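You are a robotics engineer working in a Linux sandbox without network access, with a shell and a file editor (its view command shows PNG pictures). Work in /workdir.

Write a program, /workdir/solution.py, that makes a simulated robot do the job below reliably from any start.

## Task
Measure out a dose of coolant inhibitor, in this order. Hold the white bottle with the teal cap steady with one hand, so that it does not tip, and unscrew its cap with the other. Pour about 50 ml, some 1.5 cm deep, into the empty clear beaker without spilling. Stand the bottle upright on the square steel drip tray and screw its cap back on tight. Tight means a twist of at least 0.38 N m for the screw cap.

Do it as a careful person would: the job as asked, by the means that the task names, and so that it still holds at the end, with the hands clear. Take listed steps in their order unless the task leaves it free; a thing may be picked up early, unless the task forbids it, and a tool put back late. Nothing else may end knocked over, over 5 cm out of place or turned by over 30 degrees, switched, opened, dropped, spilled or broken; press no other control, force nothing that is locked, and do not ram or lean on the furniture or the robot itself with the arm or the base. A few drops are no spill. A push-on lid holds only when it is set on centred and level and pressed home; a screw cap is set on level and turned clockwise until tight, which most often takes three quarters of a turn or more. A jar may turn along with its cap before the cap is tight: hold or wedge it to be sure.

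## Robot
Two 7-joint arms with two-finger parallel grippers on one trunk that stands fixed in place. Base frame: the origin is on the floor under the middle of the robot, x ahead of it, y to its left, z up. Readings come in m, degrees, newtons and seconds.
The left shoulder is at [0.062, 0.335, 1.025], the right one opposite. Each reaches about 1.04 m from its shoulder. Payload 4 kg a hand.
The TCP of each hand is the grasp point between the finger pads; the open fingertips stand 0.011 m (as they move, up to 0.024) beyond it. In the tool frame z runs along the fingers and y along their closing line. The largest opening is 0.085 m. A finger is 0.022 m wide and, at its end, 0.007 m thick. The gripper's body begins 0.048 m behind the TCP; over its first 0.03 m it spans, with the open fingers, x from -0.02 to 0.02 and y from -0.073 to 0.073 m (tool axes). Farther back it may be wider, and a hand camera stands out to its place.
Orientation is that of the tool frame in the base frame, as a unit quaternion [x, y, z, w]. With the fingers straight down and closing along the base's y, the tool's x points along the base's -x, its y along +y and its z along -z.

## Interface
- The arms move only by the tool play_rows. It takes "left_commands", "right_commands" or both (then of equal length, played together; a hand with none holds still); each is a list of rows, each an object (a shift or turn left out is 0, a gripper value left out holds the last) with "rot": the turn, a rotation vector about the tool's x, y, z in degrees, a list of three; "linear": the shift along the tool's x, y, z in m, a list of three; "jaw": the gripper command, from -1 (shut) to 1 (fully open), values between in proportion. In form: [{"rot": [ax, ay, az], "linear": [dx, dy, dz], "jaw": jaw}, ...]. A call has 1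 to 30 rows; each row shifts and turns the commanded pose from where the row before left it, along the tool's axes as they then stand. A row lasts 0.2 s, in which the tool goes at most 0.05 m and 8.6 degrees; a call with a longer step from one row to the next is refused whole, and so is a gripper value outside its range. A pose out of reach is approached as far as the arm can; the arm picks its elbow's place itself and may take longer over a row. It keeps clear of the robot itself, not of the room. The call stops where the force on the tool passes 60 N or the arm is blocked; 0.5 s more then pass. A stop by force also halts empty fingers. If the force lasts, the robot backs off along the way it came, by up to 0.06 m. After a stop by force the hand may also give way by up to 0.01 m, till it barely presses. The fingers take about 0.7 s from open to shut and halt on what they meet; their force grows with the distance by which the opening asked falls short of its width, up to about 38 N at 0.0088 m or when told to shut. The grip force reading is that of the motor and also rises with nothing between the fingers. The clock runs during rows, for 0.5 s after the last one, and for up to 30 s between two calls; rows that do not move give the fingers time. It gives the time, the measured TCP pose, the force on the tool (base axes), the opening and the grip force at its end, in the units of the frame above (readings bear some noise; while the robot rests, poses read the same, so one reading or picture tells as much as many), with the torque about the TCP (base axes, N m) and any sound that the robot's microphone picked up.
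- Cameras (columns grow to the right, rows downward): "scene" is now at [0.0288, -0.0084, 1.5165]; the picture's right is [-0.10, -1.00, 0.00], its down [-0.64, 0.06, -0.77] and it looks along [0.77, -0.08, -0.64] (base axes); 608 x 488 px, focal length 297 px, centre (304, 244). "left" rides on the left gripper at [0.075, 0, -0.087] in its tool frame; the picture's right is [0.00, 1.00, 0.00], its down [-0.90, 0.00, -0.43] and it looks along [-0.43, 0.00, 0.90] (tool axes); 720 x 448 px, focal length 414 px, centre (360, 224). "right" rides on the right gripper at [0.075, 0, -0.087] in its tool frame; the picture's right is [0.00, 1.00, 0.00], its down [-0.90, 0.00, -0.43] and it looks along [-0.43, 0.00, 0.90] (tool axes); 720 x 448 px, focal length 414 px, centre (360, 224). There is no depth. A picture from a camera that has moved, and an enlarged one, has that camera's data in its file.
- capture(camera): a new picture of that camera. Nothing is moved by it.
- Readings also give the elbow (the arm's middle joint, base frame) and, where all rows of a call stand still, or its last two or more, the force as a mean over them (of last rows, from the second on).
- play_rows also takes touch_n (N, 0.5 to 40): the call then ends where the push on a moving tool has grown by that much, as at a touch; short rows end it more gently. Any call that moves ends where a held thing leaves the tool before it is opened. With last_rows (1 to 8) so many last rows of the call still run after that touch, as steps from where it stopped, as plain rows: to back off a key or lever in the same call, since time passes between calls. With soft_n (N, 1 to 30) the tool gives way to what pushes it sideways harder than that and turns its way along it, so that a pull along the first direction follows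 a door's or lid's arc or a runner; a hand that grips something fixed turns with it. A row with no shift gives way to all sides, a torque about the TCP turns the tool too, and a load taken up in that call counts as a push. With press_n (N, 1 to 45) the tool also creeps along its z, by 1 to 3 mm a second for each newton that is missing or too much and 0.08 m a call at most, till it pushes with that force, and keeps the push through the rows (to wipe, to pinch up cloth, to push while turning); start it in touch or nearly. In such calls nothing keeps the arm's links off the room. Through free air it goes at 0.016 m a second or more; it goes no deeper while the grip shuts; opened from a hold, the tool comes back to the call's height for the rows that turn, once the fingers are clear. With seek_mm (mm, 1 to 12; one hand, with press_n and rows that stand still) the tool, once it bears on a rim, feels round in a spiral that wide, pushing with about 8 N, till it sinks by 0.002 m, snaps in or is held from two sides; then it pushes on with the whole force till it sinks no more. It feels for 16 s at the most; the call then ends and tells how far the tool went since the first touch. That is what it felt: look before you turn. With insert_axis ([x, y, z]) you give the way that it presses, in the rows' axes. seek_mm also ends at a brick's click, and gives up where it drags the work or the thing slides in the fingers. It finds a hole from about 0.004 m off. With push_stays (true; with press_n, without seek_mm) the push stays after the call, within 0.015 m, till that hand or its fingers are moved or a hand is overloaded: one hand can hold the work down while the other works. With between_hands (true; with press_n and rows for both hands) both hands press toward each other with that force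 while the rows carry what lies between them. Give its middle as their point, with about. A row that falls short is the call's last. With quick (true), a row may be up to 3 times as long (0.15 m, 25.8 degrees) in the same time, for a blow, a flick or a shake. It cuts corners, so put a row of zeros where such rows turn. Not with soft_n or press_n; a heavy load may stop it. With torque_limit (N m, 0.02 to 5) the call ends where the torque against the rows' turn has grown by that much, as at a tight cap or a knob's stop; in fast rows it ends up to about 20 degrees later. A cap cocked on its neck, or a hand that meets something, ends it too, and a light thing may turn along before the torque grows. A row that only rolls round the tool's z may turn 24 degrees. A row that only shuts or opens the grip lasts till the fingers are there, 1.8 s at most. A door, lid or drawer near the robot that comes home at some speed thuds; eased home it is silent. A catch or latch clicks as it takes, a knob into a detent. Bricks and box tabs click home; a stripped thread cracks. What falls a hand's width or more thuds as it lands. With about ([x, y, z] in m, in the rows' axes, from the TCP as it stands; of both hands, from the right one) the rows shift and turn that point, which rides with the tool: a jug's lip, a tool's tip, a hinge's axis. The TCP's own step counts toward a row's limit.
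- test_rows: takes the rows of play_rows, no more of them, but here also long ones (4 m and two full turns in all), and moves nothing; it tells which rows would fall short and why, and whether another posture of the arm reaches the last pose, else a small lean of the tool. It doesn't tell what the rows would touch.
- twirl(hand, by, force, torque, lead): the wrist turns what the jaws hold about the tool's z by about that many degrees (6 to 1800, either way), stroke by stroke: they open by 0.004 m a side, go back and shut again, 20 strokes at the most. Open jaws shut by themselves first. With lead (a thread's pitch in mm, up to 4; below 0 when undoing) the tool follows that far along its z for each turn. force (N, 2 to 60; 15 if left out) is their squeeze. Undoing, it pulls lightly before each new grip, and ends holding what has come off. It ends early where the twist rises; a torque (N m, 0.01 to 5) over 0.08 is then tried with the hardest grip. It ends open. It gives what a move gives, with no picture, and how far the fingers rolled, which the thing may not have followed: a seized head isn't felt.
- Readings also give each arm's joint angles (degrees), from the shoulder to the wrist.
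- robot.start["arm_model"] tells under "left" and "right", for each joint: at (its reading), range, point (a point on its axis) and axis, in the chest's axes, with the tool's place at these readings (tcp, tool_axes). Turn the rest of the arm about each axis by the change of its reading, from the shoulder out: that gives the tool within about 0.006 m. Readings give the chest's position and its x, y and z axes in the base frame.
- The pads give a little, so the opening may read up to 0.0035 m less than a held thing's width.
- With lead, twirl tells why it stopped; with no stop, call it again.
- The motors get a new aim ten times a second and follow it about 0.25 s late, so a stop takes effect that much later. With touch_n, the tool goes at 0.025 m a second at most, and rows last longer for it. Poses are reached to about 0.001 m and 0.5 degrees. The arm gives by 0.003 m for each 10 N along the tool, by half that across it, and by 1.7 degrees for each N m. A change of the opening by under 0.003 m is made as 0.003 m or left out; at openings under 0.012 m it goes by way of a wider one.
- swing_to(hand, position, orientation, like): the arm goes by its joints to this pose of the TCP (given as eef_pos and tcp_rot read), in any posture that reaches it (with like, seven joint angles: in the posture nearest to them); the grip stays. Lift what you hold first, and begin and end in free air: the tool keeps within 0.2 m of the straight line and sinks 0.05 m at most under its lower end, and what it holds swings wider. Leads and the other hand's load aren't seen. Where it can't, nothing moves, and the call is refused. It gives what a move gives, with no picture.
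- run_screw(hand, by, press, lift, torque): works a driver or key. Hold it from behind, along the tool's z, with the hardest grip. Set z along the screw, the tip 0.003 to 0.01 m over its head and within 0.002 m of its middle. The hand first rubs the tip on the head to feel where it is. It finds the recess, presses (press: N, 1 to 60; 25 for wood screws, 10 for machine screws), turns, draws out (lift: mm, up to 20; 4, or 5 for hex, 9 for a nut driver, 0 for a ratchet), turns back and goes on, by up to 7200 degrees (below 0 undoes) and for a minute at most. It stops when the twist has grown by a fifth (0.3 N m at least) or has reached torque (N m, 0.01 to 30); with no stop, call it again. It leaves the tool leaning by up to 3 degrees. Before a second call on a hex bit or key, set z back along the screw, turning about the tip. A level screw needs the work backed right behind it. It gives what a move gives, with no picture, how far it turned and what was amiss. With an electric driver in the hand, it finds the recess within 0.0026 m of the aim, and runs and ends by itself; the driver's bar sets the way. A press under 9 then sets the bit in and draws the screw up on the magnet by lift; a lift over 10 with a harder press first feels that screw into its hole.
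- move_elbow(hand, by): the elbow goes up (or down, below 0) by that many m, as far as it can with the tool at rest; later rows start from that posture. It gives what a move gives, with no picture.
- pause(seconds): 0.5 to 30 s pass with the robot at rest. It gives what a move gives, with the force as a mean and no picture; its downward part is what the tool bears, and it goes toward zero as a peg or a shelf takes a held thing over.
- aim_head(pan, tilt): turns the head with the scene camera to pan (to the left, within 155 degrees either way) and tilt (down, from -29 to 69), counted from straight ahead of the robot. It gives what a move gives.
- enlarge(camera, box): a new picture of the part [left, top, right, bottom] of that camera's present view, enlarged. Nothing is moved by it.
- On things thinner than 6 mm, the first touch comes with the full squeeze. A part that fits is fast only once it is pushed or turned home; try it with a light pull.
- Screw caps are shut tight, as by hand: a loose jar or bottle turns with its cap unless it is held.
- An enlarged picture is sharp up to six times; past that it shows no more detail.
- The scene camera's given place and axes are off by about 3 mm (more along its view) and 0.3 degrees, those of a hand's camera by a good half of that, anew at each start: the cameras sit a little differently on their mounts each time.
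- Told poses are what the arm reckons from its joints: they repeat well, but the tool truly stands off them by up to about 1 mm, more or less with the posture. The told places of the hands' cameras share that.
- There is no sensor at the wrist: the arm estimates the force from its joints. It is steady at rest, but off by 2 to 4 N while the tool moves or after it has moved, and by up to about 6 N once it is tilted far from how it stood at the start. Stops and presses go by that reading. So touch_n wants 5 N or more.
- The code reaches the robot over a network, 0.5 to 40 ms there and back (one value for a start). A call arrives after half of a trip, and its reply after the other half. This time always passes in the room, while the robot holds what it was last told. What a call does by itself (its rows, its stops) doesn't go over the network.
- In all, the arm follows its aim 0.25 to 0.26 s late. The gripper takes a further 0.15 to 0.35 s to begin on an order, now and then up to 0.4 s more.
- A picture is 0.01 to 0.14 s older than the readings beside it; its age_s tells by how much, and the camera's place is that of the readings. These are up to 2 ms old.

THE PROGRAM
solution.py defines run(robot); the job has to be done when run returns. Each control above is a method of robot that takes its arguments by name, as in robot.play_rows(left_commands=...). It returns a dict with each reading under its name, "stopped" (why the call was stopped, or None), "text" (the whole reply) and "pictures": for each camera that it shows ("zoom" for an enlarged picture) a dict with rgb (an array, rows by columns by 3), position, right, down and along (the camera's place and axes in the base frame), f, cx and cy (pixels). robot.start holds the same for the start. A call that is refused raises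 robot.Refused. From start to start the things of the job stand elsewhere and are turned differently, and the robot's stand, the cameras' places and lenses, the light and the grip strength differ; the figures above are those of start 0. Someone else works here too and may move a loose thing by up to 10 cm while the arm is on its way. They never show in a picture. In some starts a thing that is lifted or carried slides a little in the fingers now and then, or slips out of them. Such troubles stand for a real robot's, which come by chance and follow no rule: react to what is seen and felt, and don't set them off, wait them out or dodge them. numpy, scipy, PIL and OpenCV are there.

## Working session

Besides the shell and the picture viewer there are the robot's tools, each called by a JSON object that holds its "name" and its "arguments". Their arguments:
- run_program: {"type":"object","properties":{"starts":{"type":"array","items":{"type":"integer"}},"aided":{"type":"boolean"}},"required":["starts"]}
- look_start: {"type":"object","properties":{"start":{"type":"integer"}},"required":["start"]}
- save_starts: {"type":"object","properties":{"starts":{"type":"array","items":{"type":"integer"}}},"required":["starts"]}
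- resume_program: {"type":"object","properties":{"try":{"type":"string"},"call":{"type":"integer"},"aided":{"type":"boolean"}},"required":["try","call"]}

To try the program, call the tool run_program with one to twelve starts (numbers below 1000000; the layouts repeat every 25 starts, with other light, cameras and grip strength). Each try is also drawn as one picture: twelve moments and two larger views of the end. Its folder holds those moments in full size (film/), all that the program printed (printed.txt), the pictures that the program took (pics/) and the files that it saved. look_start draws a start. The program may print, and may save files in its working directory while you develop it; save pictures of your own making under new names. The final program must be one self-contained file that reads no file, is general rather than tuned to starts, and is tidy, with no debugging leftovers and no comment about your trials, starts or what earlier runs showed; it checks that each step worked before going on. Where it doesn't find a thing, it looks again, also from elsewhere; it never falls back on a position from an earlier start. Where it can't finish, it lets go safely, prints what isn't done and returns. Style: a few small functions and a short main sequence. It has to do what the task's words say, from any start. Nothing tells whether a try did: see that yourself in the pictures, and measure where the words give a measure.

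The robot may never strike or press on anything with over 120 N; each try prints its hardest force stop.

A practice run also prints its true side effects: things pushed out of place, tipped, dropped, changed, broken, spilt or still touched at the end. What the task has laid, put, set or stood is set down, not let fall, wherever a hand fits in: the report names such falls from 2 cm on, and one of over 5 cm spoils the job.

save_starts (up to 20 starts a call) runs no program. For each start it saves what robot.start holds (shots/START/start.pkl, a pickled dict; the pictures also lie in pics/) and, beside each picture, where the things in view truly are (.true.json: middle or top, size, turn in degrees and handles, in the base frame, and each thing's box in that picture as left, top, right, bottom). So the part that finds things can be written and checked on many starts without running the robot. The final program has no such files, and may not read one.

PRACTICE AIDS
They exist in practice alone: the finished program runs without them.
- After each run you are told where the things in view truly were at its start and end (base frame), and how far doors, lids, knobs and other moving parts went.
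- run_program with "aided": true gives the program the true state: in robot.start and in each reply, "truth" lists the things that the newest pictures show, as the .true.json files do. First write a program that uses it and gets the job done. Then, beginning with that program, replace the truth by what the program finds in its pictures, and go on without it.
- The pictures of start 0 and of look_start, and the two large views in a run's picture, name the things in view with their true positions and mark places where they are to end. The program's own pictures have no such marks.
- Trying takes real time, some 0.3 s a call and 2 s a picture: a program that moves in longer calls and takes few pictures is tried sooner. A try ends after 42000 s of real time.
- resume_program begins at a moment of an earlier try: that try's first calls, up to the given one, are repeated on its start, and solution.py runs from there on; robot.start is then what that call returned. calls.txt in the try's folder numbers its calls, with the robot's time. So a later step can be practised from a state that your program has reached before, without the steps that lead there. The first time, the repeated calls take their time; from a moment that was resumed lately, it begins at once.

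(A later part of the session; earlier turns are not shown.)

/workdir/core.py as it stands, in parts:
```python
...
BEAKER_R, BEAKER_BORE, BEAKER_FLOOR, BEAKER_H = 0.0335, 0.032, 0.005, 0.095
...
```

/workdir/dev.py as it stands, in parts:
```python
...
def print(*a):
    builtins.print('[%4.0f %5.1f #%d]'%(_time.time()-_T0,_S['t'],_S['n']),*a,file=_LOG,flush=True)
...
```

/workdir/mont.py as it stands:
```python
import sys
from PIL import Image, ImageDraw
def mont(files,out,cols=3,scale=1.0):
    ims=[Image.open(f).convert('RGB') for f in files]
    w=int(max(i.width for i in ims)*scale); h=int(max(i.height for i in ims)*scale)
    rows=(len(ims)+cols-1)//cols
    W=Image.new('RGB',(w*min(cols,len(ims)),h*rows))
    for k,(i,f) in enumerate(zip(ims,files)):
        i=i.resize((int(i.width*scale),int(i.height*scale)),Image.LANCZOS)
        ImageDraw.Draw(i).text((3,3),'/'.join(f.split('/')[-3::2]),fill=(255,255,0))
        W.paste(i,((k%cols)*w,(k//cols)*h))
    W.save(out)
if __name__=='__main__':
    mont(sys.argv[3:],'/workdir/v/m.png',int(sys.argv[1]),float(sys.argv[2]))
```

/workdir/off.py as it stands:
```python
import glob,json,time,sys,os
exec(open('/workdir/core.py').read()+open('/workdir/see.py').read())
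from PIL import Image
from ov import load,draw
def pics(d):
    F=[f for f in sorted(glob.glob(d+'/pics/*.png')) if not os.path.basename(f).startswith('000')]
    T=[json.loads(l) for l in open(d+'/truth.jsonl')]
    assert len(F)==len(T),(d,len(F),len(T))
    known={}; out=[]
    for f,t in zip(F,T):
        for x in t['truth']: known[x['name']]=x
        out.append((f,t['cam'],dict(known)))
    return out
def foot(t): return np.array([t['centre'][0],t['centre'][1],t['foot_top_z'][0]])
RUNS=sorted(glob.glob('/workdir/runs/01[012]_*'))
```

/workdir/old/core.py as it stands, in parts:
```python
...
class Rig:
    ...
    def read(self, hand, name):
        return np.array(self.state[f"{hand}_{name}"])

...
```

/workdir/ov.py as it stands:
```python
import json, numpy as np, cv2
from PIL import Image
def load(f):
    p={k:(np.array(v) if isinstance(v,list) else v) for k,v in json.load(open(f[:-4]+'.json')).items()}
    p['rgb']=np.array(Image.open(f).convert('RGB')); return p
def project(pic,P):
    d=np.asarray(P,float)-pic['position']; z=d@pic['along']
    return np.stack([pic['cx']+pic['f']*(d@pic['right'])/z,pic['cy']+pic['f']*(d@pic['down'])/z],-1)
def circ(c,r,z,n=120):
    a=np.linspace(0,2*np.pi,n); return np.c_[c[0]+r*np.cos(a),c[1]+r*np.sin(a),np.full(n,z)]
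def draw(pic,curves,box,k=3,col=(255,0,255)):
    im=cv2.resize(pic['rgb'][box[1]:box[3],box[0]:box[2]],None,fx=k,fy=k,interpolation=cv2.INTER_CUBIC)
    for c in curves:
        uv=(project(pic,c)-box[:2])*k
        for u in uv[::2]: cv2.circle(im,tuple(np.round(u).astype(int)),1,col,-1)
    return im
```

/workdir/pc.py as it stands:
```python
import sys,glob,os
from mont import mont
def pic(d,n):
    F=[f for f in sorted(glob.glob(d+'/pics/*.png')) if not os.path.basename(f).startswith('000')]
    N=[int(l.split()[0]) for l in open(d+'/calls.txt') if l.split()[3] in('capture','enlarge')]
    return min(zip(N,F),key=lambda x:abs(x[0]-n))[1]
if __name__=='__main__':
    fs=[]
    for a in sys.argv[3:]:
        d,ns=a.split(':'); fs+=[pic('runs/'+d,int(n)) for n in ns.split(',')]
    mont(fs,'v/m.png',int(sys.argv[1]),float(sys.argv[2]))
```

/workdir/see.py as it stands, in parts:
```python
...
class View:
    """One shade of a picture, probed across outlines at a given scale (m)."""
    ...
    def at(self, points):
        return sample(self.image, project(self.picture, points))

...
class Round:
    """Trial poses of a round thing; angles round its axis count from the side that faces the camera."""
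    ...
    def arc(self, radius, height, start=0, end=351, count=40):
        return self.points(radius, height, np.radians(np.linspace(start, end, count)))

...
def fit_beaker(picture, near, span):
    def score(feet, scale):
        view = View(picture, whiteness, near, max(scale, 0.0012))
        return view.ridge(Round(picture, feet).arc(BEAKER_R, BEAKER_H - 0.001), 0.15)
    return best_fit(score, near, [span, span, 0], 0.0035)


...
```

View /workdir/v/m1.png

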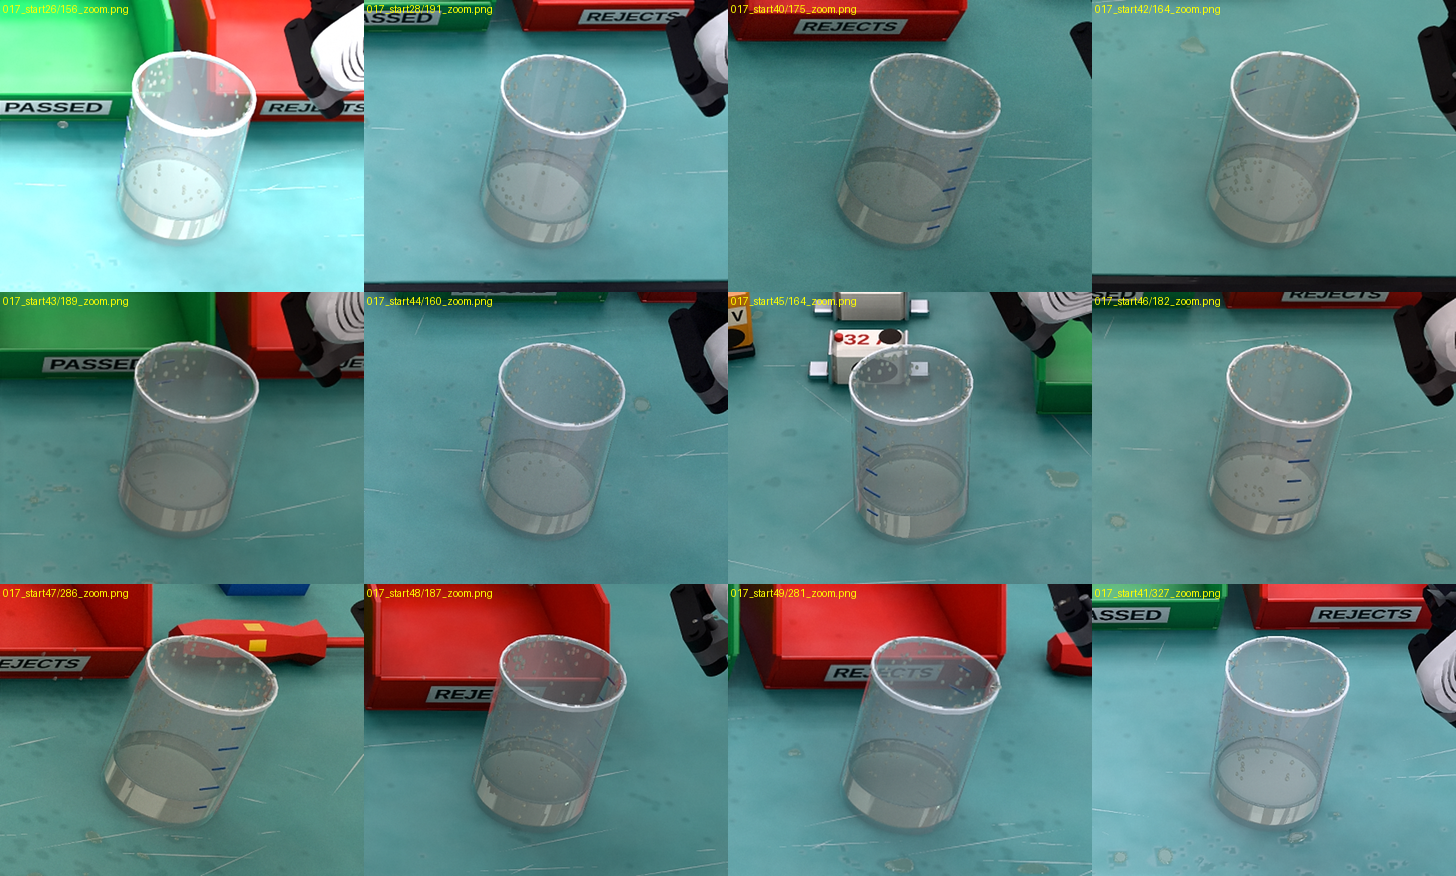

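```bash
cd /workdir; grep -ril "spil" runs --include=*.txt --include=*.json | head; ls runs/017_start46; grep liquid_depth runs/017_start46/log.txt | tail -12 | cut -c1-100; python pc.py 3 0.85 017_start46:138,141,143,145,147,149,152,154,158
```

```text
calls.txt
film
film.png
log.txt
pics
printed.txt
solution.py
truth.jsonl
[ 923 141.9 #136] liquid_depth 0.0 wet False tilt 83.3 mean -0.000 q0.87
[1010 143.0 #139] liquid_depth 0.0 wet False tilt 85.1 mean 0.007 q0.88
[1128 144.1 #142] liquid_depth 0.0 wet True tilt 86.5 mean 0.014 q0.77
[1250 145.3 #144] liquid_depth 4.5 wet True tilt 86.4 mean 0.046 q0.82
[1367 146.4 #146] liquid_depth 6.5 wet True tilt 86.4 mean 0.048 q0.82
[1483 147.6 #148] liquid_depth 9.0 wet True tilt 86.4 mean 0.051 q0.83
[1589 148.8 #150] liquid_depth 8.5 wet True tilt 86.4 mean 0.050 q0.82
[1671 149.6 #152] liquid_depth 8.5 wet True tilt 88.2 mean 0.050 q0.75
[1787 150.8 #154] liquid_depth 9.5 wet True tilt 88.2 mean 0.051 q0.79
[1905 151.9 #156] liquid_depth 13.5 wet True tilt 88.2 mean 0.048 q0.75
[2019 153.1 #158] liquid_depth 15.0 wet True tilt 88.2 mean 0.050 q0.76
[2153 155.7 #160] liquid_depth 15.5 wet True tilt 40.0 mean 0.051 q0.94
```

View /workdir/v/m.png

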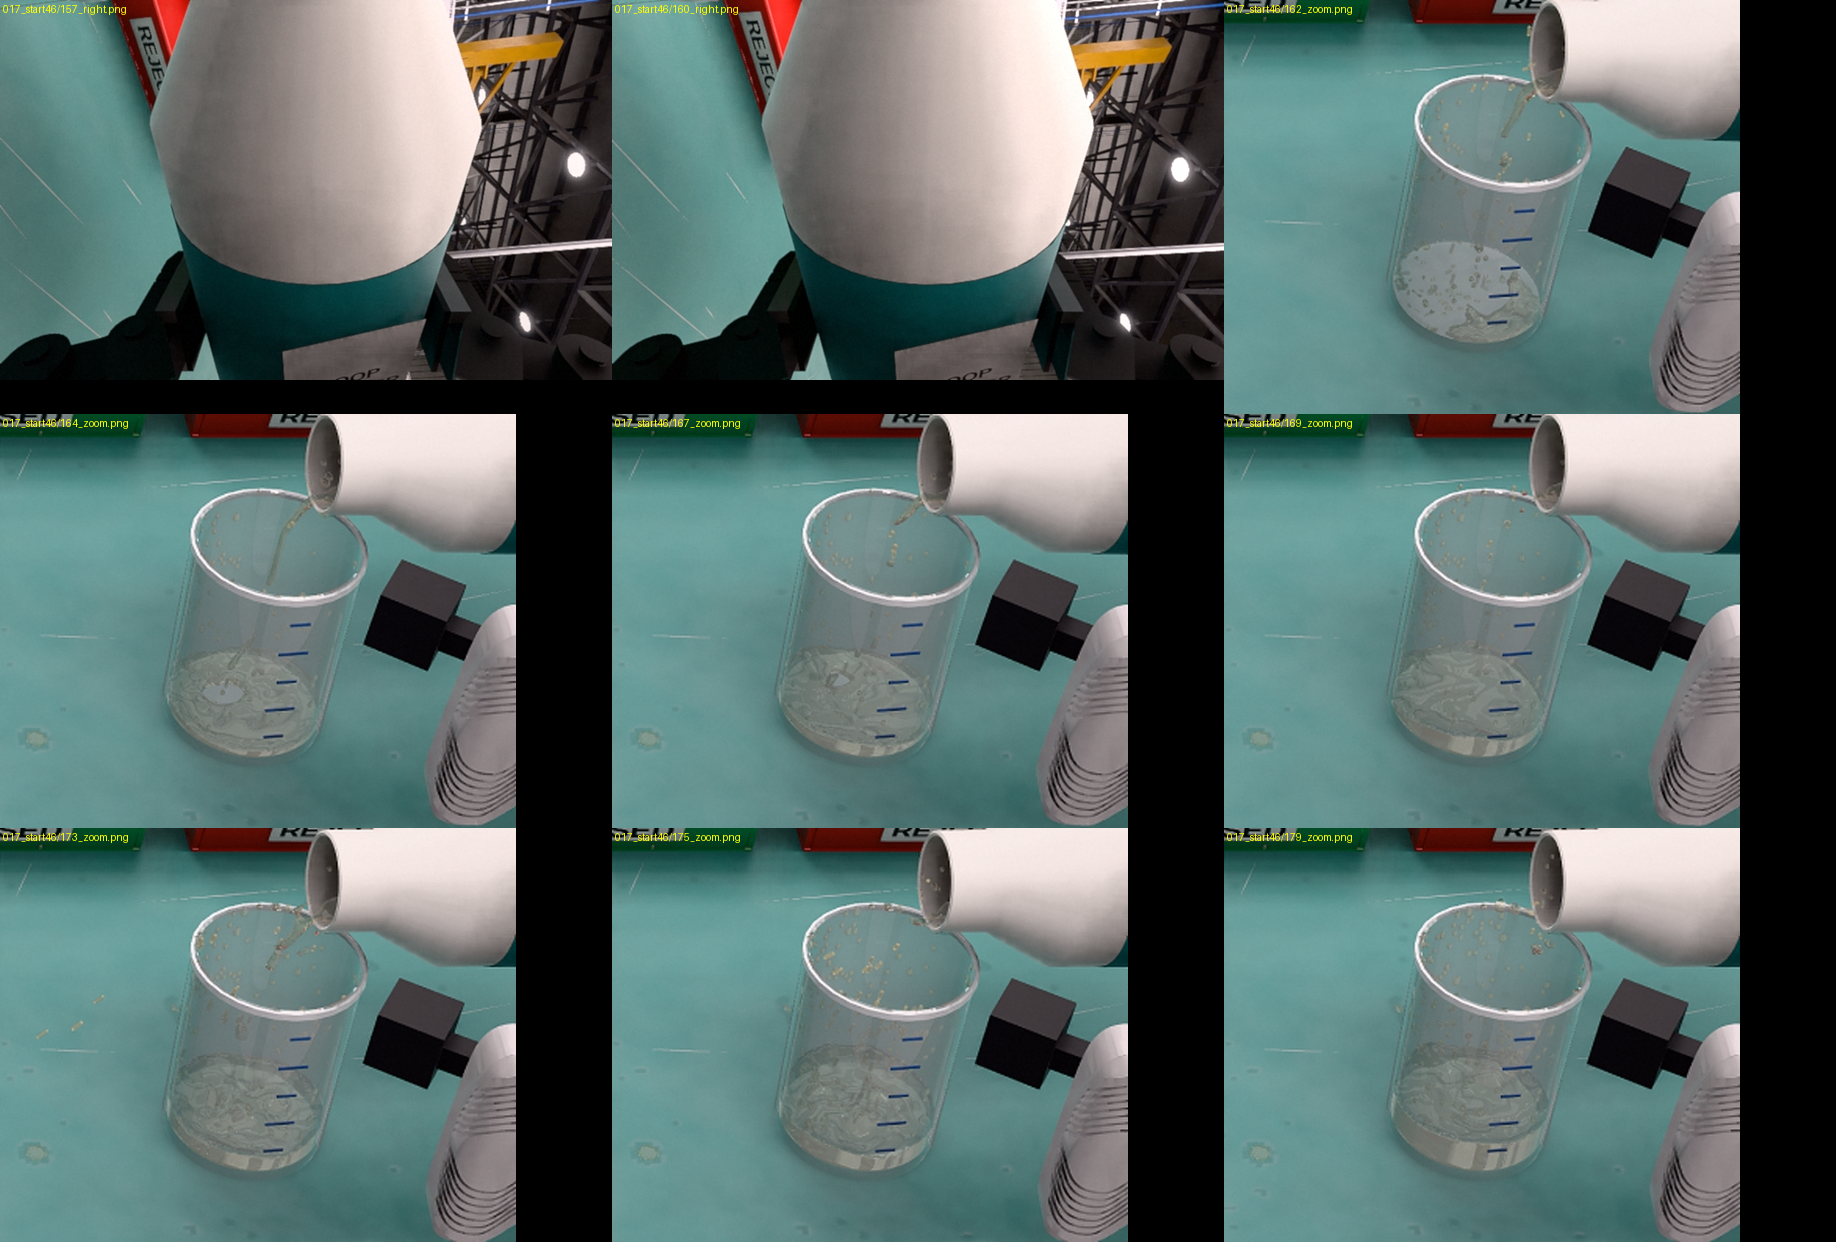

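```bash
cd /workdir; cat cl.py; cat a5.py | head -60; ls old; fs=""; for d in runs/014_*; do fs="$fs $(ls $d/pics/*zoom.png | tail -3 | head -1)"; done; echo $fs
```

```text
from off import *
def box(x,y,z,n=6):
    return np.stack(np.meshgrid(np.linspace(*x,n),np.linspace(*y,n),np.linspace(*z,n)),-1).reshape(-1,3)
a=np.linspace(0,2*np.pi,36)
def ring(r,z): return np.c_[r*np.cos(a),r*np.sin(a),np.full(36,z)]
B=np.vstack([ring(np.interp(z,[0,.125,.15,.17],[.034,.034,.02,.02]),z) for z in np.arange(0,.171,.005)])
H=np.vstack([box((-.011,.011),(-.045,.045),(-.02,.022)),box((-.02,.02),(-.07,.07),(-.078,-.02))]+[ring(.045,z) for z in (-.08,-.1,-.13,-.16,-.2)]+[box((.055,.095),(-.02,.02),(-.11,-.07))])
def dist(P):
    r=np.hypot(P[:,0],P[:,1])-BEAKER_R; h=P[:,2]-BEAKER_H
    return np.where((r<0)&(h<0),np.maximum(r,h),np.hypot(np.maximum(r,0),np.maximum(h,0))).min()
def pouring(T,A,tilt,short=0.012):
    lip=UP*(BEAKER_H+np.interp(tilt,T,A))-short*heading(90)
    return upright(lip,0)@frame(turn=(-tilt,0,0))@frame((0,-NECK_R,-NECK_TOP))
for T,A in (([0,40,50,60,70,80,90],[.2,.16,.11,.06,.032,.019,.014]),([0,30,50,60,70,80,90],[.225,.2,.13,.085,.045,.021,.014])):
    print(T,A)
    for tilt in (0,10,20,30,40,45,50,55,60,65,70,75,80,85,90,95,100):
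        P=pouring(T,A,tilt); s='%3d bottle %3.0f (low %3.0f) hand:'%(tilt,1e3*dist(B@P[:3,:3].T+P[:3,3]),1e3*(B@P[:3,:3].T+P[:3,3])[:,2].min())
        for sl in (0,.015,.03):
            M=P@frame((0,0,sl))@GRIP['right']; Q=H@M[:3,:3].T+M[:3,3]
            s+='  %3.0f/%3.0f'%(1e3*dist(Q),1e3*Q[:,2].min())
        print(s)
from a2 import *
rows=[]
for s in (20,3,12):
    beaker,ld,L,TT,pic=pourpics('runs/014_start%d'%s)
    row=[]
    pick=[(L[0][0]-4,0,'F',40)]+[min(L[:-1],key=lambda l:abs(l[3]-t)) for t in (52,62,70,78,84,88)]
    for n,dep,wet,tilt in pick:
        p=ld(n); c=project(p,beaker+0.06*UP).astype(int)
        im=np.ascontiguousarray(cv2.getRectSubPix(p['rgb'],(280,400),(float(c[0]),float(c[1]))))
        for h in (0.005,0.02):
            for u in project(p,Round(p,beaker[None]).arc(BEAKER_BORE,h,-60,15,8))[0]: cv2.circle(im,tuple((u-c+[140,200]).astype(int)),1,(255,0,255),-1)
        cv2.putText(im,'%d %.0f q%.2f'%(s,tilt,fit_beaker(p,beaker,0.003)[1]),(2,14),0,0.5,(255,255,0),1)
        row.append(im)
    rows.append(np.hstack(row)); print(beaker)
Image.fromarray(np.vstack(rows)).save('v/m.png')
core.py
core_014.py
e1.py
e2.py
e3.py
e4.py
e5.py
e6.py
job_014.py
lib0.py
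see.py
see_014.py
solution_014.py
st.py
t1.py
t2.py
t3.py
t4.py
t5.py
tab.py
runs/014_start10/pics/153_zoom.png runs/014_start12/pics/154_zoom.png runs/014_start17/pics/126_zoom.png runs/014_start2/pics/128_zoom.png runs/014_start20/pics/150_zoom.png runs/014_start22/pics/171_zoom.png runs/014_start3/pics/153_zoom.png runs/014_start4/pics/128_zoom.png runs/014_start5/pics/155_zoom.png runs/014_start7/pics/146_zoom.png runs/014_start8/pics/155_zoom.png runs/014_start9/pics/147_zoom.png
```

```bash
cd /workdir; sed -n '/def pouring(/,/the job/p' runs/014_start2/solution.py | head -120; grep -v "fit_\|trim" runs/014_start2/log.txt | sed -n '/== pour/,/== stand/p' | cut -c1-120
```

```text
def pouring(beaker, azimuth, tilt):
    """The bottle tilted to the hand's left, its lip over the beaker and as low as the hand allows."""
    above = np.interp(tilt, [0, 40, 50, 60, 70, 80, 90], [0.20, 0.16, 0.11, 0.06, 0.032, 0.019, 0.014])
    lip = beaker + UP * (BEAKER_H + above) - 0.012 * heading(azimuth + 90)
    return upright(lip, azimuth) @ frame(turn=(-tilt, 0, 0)) @ frame((0, -NECK_R, -NECK_TOP))


def tip(rig, beaker, azimuth, start, end, degrees=5):
    tilts = np.linspace(start, end, int(abs(end - start) / degrees - 1e-6) + 2)[1:]
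    rig.go("right", [pouring(beaker, azimuth, tilt) for tilt in tilts])


def trim_head(rig):
    """Learn the head camera's error from where it sees the mouth of the upright bottle in the hand."""
    foot = rig.place("right")[0]
    picture = rig.close_up(foot + NECK_TOP * UP, 0.07)
    seen, quality = fit_neck(picture, foot, 0.02)
    if quality > 0.4:
        ray = foot + NECK_TOP * UP - picture["position"]
        rig.camera_error["scene"] += seen - foot - ray * (ray @ (seen - foot)) / (ray @ ray)


def line_up(rig):
    """Bring the half tilted bottle over the beaker; give the beaker's foot and the hand's azimuth."""
    for _ in range(4):
        beaker = locate(rig, "beaker")
        azimuth = next((a for a in (0, 10, 20, 30, 40, -10, 50, 60)
                        if rig.reaches("right", [pouring(beaker, a, t) for t in range(0, 101, 10)])), None)
        if azimuth is None:
            raise Unfinished("the beaker is out of reach")
        rig.go("right", [pouring(beaker, azimuth, 0)], step=0.02, degrees=6)
        grip_is_good(rig)
        trim_head(rig)
        tip(rig, beaker, azimuth, 0, 40)
        seen, quality = fit_beaker(rig.close_up(beaker + 0.05 * UP, 0.085), beaker, 0.025)
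        if quality > 0.4:
            return seen, azimuth
        tip(rig, beaker, azimuth, 40, 0)
        rig.go("right", [pouring(beaker - 0.15 * heading(azimuth + 90), azimuth, 0)], step=0.02)
    raise Unfinished("the beaker was not seen under the bottle")


def pour(rig):
    lift_bottle(rig)
    beaker, azimuth = line_up(rig)
    tilt, depth, rise, wet = 50, 0.0, 0.0, False
    tip(rig, beaker, azimuth, 40, tilt)
    empty = rig.close_up(beaker + 0.05 * UP, 0.085)
    while depth + rise < DOSE_DEPTH and tilt < 100:
        if rise < 0.001:
            step = 1 if wet else 2
            tip(rig, beaker, azimuth, tilt, tilt + step)
            tilt += step
        else:
            rig.call("pause", seconds=0.5)
        seen, wet = liquid_depth(rig.close_up(beaker + 0.05 * UP, 0.085), empty, beaker)
        depth, rise = seen, min(seen - depth, 0.003)
    tip(rig, beaker, azimuth, tilt, 50)
    depth, _ = liquid_depth(rig.close_up(beaker + 0.05 * UP, 0.085), empty, beaker)
    tip(rig, beaker, azimuth, 50, 0)
    print(f"The dose stands {1000 * depth:.0f} mm deep.")


# ---------------------------------------------------------------- the job
[ 172  82.5 #50] == pour the dose
[ 204  94.2 #63] line_up az 0 r [699.7, -449.1, 998.1] az0.3 F[-1.8, -1.3, 0.4] T[0.0, 0.32, 0.18] w0.0655 q[-9, 32, -2,
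[ 210  96.1 #67] liquid_depth 0.0 wet False tilt 52.0
[ 212  96.9 #69] liquid_depth 0.0 wet False tilt 54.0
[ 215  97.6 #71] liquid_depth 0.0 wet False tilt 55.7
[ 217  98.4 #73] liquid_depth 0.0 wet False tilt 58.0
[ 220  99.1 #75] liquid_depth 0.0 wet False tilt 60.2
[ 223  99.9 #77] liquid_depth 0.0 wet False tilt 61.9
[ 225 100.6 #79] liquid_depth 0.0 wet False tilt 64.1
[ 228 101.4 #81] liquid_depth 0.0 wet False tilt 65.9
[ 230 102.1 #83] liquid_depth 0.0 wet False tilt 68.2
[ 232 102.9 #85] liquid_depth 0.0 wet False tilt 70.0
[ 234 103.6 #87] liquid_depth 0.0 wet False tilt 71.8
[ 250 104.5 #89] liquid_depth 0.0 wet False tilt 74.0
[ 284 105.3 #91] liquid_depth 0.0 wet False tilt 76.2
[ 344 106.0 #93] liquid_depth 0.0 wet False tilt 77.7
[ 404 106.8 #95] liquid_depth 0.0 wet False tilt 80.0
[ 460 107.5 #97] liquid_depth 0.0 wet False tilt 81.8
[ 525 108.3 #99] liquid_depth 0.0 wet False tilt 84.0
[ 606 109.0 #101] liquid_depth 0.0 wet True tilt 86.3
[ 698 109.8 #103] liquid_depth 0.0 wet True tilt 86.8
[ 788 110.6 #105] liquid_depth 0.0 wet True tilt 88.0
[ 884 111.3 #107] liquid_depth 10.5 wet True tilt 89.0
[1015 112.4 #109] liquid_depth 17.0 wet True tilt 88.8
[1183 114.5 #111] liquid_depth 17.5 wet True tilt 50.4
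[1191 117.1 #112] The dose stands 17 mm deep.
[1191 117.1 #112] == stand the bottle on the tray
```

```bash
cd /workdir; args=""; for d in runs/014_*; do n=$(grep "liquid_depth" $d/log.txt | tail -1 | sed -E 's/.*#([0-9]+)\].*/\1/'); args="$args ${d#runs/}:$n"; echo -n "$d "; grep "liquid_depth.*True" $d/log.txt | sed -E 's/\[ *[0-9]+ +([0-9.]+) #[0-9]+\] liquid_depth ([0-9.]+) wet True tilt ([0-9.]+)/\3:\2/' | tr '\n' ' '; echo; done; python pc.py 4 0.6 $args
```

```text
runs/014_start10 88.0:0.0 88.8:9.0 88.8:14.0 50.2:15.5 
runs/014_start12 85.7:0.0 87.0:0.0 88.1:7.5 88.0:11.5 88.0:15.0 50.3:16.5 
runs/014_start17 88.1:0.0 89.1:0.0 89.8:16.0 50.3:17.5 
runs/014_start2 86.3:0.0 86.8:0.0 88.0:0.0 89.0:10.5 88.8:17.0 50.4:17.5 
runs/014_start20 68.1:0.0 69.1:0.0 70.0:0.0 70.9:0.0 71.9:0.0 72.8:0.0 74.1:0.0 75.2:0.0 76.1:0.0 77.0:0.0 77.8:0.0 79.1:0.0 80.1:0.0 80.9:0.0 82.0:0.0 82.9:0.0 84.2:0.0 84.7:0.0 86.1:0.0 87.1:0.0 88.0:0.0 89.1:0.0 90.1:12.0 49.9:16.5 
runs/014_start22 86.3:0.0 86.7:0.0 88.4:7.0 88.3:8.0 88.3:14.5 49.9:14.5 
runs/014_start3 86.0:0.0 87.4:0.0 88.0:8.5 87.9:12.0 49.9:14.5 
runs/014_start4 86.1:0.0 86.7:0.0 88.1:0.0 89.0:12.0 50.3:14.5 
runs/014_start5 87.8:0.0 88.8:0.0 90.3:8.5 90.3:11.5 90.3:14.0 49.8:15.5 
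runs/014_start7 86.0:0.0 87.2:0.0 87.6:9.0 87.6:11.0 87.6:16.5 50.3:17.5 
runs/014_start8 84.0:0.0 85.0:0.0 86.0:0.0 86.9:0.0 88.0:11.0 88.0:16.5 50.4:18.5 
runs/014_start9 83.8:0.0 84.9:0.0 86.2:0.0 86.8:11.0 86.8:13.5 50.4:16.0 
```

View /workdir/v/m.png

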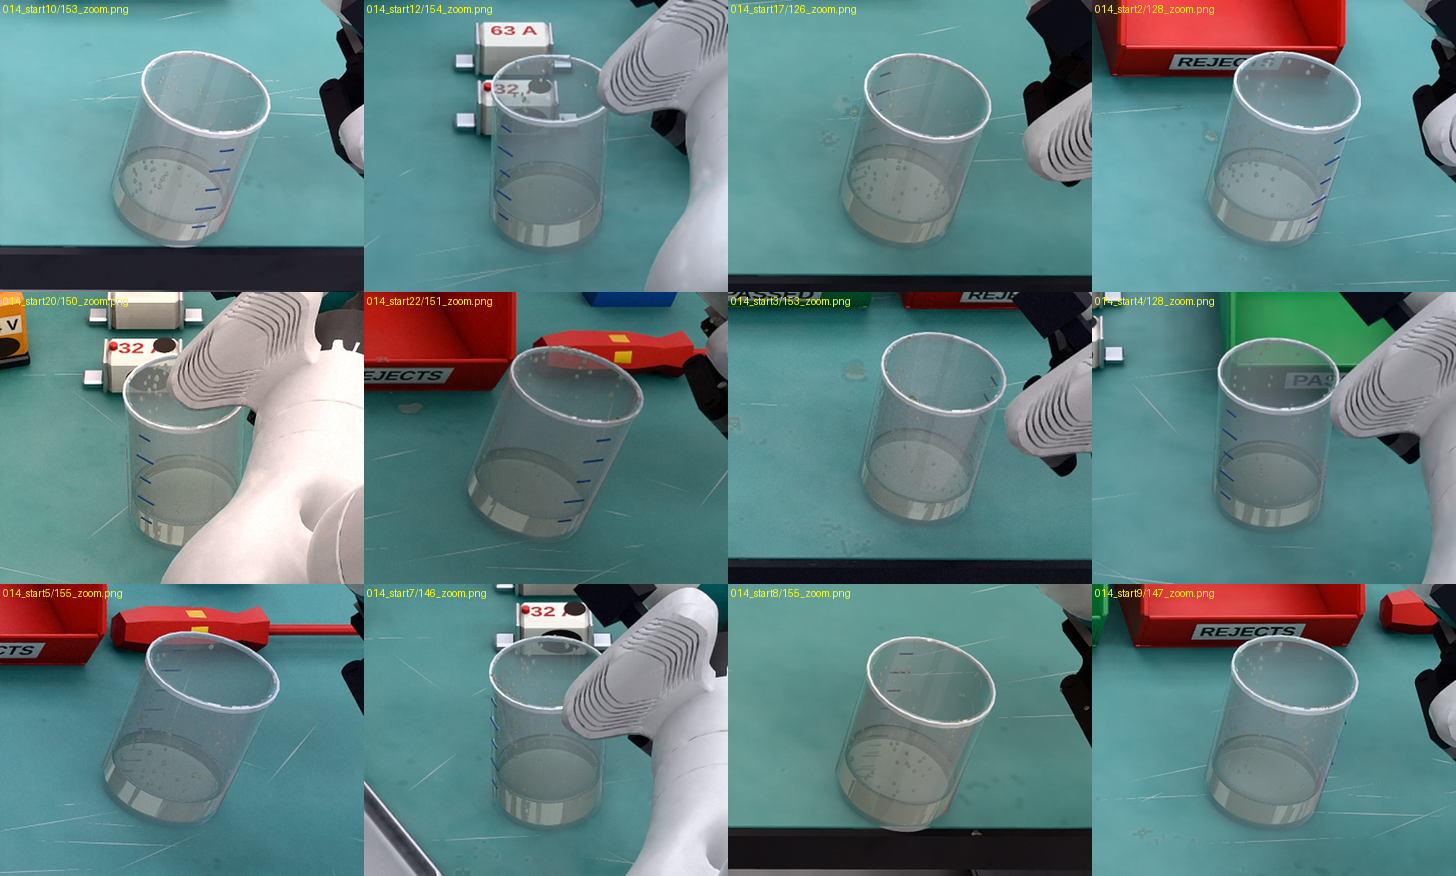

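```bash
cd /workdir; cat off.py; cat a2.py; head -70 runs/017_start46/calls.txt | tail -12 | cut -c1-200; ls runs/017_start46/pics | head -8; cat runs/017_start46/pics/162_zoom.json
```

```text
import glob,json,time,sys,os
exec(open('/workdir/core.py').read()+open('/workdir/see.py').read())
from PIL import Image
from ov import load,draw
def pics(d):
    F=[f for f in sorted(glob.glob(d+'/pics/*.png')) if not os.path.basename(f).startswith('000')]
    T=[json.loads(l) for l in open(d+'/truth.jsonl')]
    assert len(F)==len(T),(d,len(F),len(T))
    known={}; out=[]
    for f,t in zip(F,T):
        for x in t['truth']: known[x['name']]=x
        out.append((f,t['cam'],dict(known)))
    return out
def foot(t): return np.array([t['centre'][0],t['centre'][1],t['foot_top_z'][0]])
RUNS=sorted(glob.glob('/workdir/runs/01[012]_*'))
from off import *
import re
exec(open('job.py').read())
def pourpics(d):
    log=open(d+'/log.txt').read()
    F=[f for f in sorted(glob.glob(d+'/pics/*.png')) if not os.path.basename(f).startswith('000')]
    C=[l.split() for l in open(d+'/calls.txt')]
    N=[int(c[0]) for c in C if c[3] in('capture','enlarge')]; TT={int(c[0]):float(c[1]) for c in C}
    assert len(N)==len(F),(len(N),len(F))
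    pic=dict(zip(N,F))
    lu=re.search(r'#(\d+)\] line_up az (-?\d+)',log)
    b=[l for l in log.split('\n') if 'fit_beaker' in l and '#%s]'%lu.group(1) in l][0]
    beaker=np.array(eval(re.search(r'fit_beaker (\[.*?\])',b).group(1)))/1e3
    err=np.array(eval(re.findall(r'trim_head (\[.*?\])',log)[-1]))/1e3
    L=[(int(m.group(1)),float(m.group(2)),m.group(3),float(m.group(4))) for m in re.finditer(r'#(\d+)\] liquid_depth (\S+) wet (\S+) tilt (\S+)',log)]
    def ld(n):
        p=load(pic[n]); p['position']=p['position']-err; return p
    return beaker,ld,L,TT,pic
if __name__=='__main__':
    rows=[]
    for s in map(int,sys.argv[1:]):
        d='runs/014_start%d'%s
        beaker,ld,L,TT,pic=pourpics(d)
        row=[]
        for n,dep,wet,tilt in L[-7:]:
            p=ld(n); c=project(p,beaker+0.06*UP).astype(int)
            im=np.ascontiguousarray(cv2.getRectSubPix(p['rgb'],(280,400),(float(c[0]),float(c[1]))))
            cv2.putText(im,'%d t%.1f %.1f d%.1f %s'%(s,TT[n],tilt,dep,wet[0]),(2,14),0,0.45,(255,255,0),1)
            row.append(im)
        rows.append(np.hstack(row))
    Image.fromarray(np.vstack(rows)).save('v/m.png')
59 84.4 s play_rows
60 87.7 s play_rows
61 89.5 s play_rows
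62 92.6 s play_rows
63 92.6 s capture
64 93.8 s play_rows
65 96.9 s play_rows
66 98.7 s play_rows
67 101.8 s play_rows
68 101.8 s capture
69 104.0 s play_rows
70 105.1 s play_rows
000_left.json
000_left.png
000_right.json
000_right.png
000_scene.json
000_scene.png
006_scene.json
006_scene.png
{"position": [0.0292, -0.0001, 1.5162], "right": [-0.0005, -1.0, 0.0], "down": [-0.6421, 0.0003, -0.7666], "along": [0.7666, -0.0004, -0.6421], "f": 2538.3, "cx": -353.7, "cy": 127.9, "age_s": 0.106}
```

```bash
cd /workdir; cat > g0.py <<'EOF'
# collect the pour pictures of runs into one cache
from off import *
import re,pickle
def pour_series(d):
    log=open(d+'/log.txt').read()
    F=[f for f in sorted(glob.glob(d+'/pics/*.png')) if not os.path.basename(f).startswith('000')]
    C=[l.split() for l in open(d+'/calls.txt')]
    N=[int(c[0]) for c in C if c[3] in('capture','enlarge')]; TT={int(c[0]):float(c[1]) for c in C}
    pic=dict(zip(N,F))
    lu=re.search(r'#(\d+)\] line_up az (-?[\d.]+)',log)
    b=[l for l in log.split('\n') if 'fit_beaker' in l and '#%s]'%lu.group(1) in l][0]
    beaker=np.array(eval(re.search(r'fit_beaker (\[.*?\])',b).group(1)))/1e3
    L=[(int(m.group(1)),float(m.group(2)),m.group(3),float(m.group(4))) for m in re.finditer(r'#(\d+)\] liquid_depth (\S+) wet (\S+) tilt (\S+)',log)]
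    e=[n for n in N if n<L[0][0] and 'zoom' in pic[n]][-1]
    beaker,q=fit_beaker(load(pic[e]),beaker,0.02)
    return dict(name=os.path.basename(d),beaker=beaker,empty=pic[e],L=[(n,TT[n],dep,tilt,pic[n]) for n,dep,w,tilt in L])
if __name__=='__main__':
    S=[pour_series(d) for p in sys.argv[1:] for d in sorted(glob.glob('runs/%s_*'%p))]
    pickle.dump(S,open('v/pours.pkl','wb'))
    print([(s['name'],len(s['L'])) for s in S])
EOF
python g0.py 014 017
cat > g1.py <<'EOF'
from off import *
import pickle
S={s['name']:s for s in pickle.load(open('v/pours.pkl','rb'))}
H=np.arange(-0.008,0.09,0.0005)
def tint(f,b,shade=yellowness):
    p=load(f); wall=np.concatenate([Round(p,b[None]).arc(BEAKER_BORE,h,-60,15) for h in H])
    return np.nan_to_num(View(p,shade,b,0.0005).at(wall))
rows=[]
for a in sys.argv[1:]:
    name,ns=a.split(':'); s=S[name]; e=tint(s['empty'],s['beaker']); row=[]
    L=[min(s['L'],key=lambda l:abs(l[0]-int(n))) for n in ns.split(',')] if ns else s['L'][-10:]
    for n,t,dep,tilt,f in L:
        T=tint(f,s['beaker'])-e
        im=np.repeat(np.clip(T[::-1]/0.2*200+40,0,255).astype(np.uint8),2,axis=1); im=cv2.applyColorMap(im,cv2.COLORMAP_VIRIDIS)[...,::-1]
        g=np.full((len(H),100,3),255,np.uint8); pr=np.median(T,axis=1)[::-1]
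        for v in (0,.05,.1,.15): g[:,int(10+v*500)]=200
        for h in (0.005,0.0205): g[len(H)-1-np.argmin(abs(H-h))]=(255,200,200)
        cv2.polylines(g,[np.c_[10+pr*500,np.arange(len(H))].astype(np.int32)],False,(0,0,0))
        im=np.ascontiguousarray(np.hstack([im,g])); cv2.putText(im,'%s #%d'%(name[-2:],n),(84,12),0,0.4,(200,0,0),1); cv2.putText(im,'%.0f d%.1f'%(tilt,dep),(100,26),0,0.4,(200,0,0),1)
        row.append(im)
    row+= [np.zeros_like(row[0])]*(10-len(row))
    rows.append(np.hstack(row))
Image.fromarray(np.vstack(rows)).save('v/m.png')
EOF
python g1.py 017_start41:116,118,121,123,585,587,609,621,645,647 017_start46: 017_start26: 017_start45: 017_start40: 014_start20:
```

```text
[('014_start10', 22), ('014_start12', 23), ('014_start17', 22), ('014_start2', 23), ('014_start20', 32), ('014_start22', 23), ('014_start3', 22), ('014_start4', 22), ('014_start5', 24), ('014_start7', 23), ('014_start8', 23), ('014_start9', 22), ('017_start26', 28), ('017_start28', 31), ('017_start40', 26), ('017_start41', 276), ('017_start42', 30), ('017_start43', 32), ('017_start44', 30), ('017_start45', 31), ('017_start46', 28), ('017_start47', 76), ('017_start48', 30), ('017_start49', 73)]
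```

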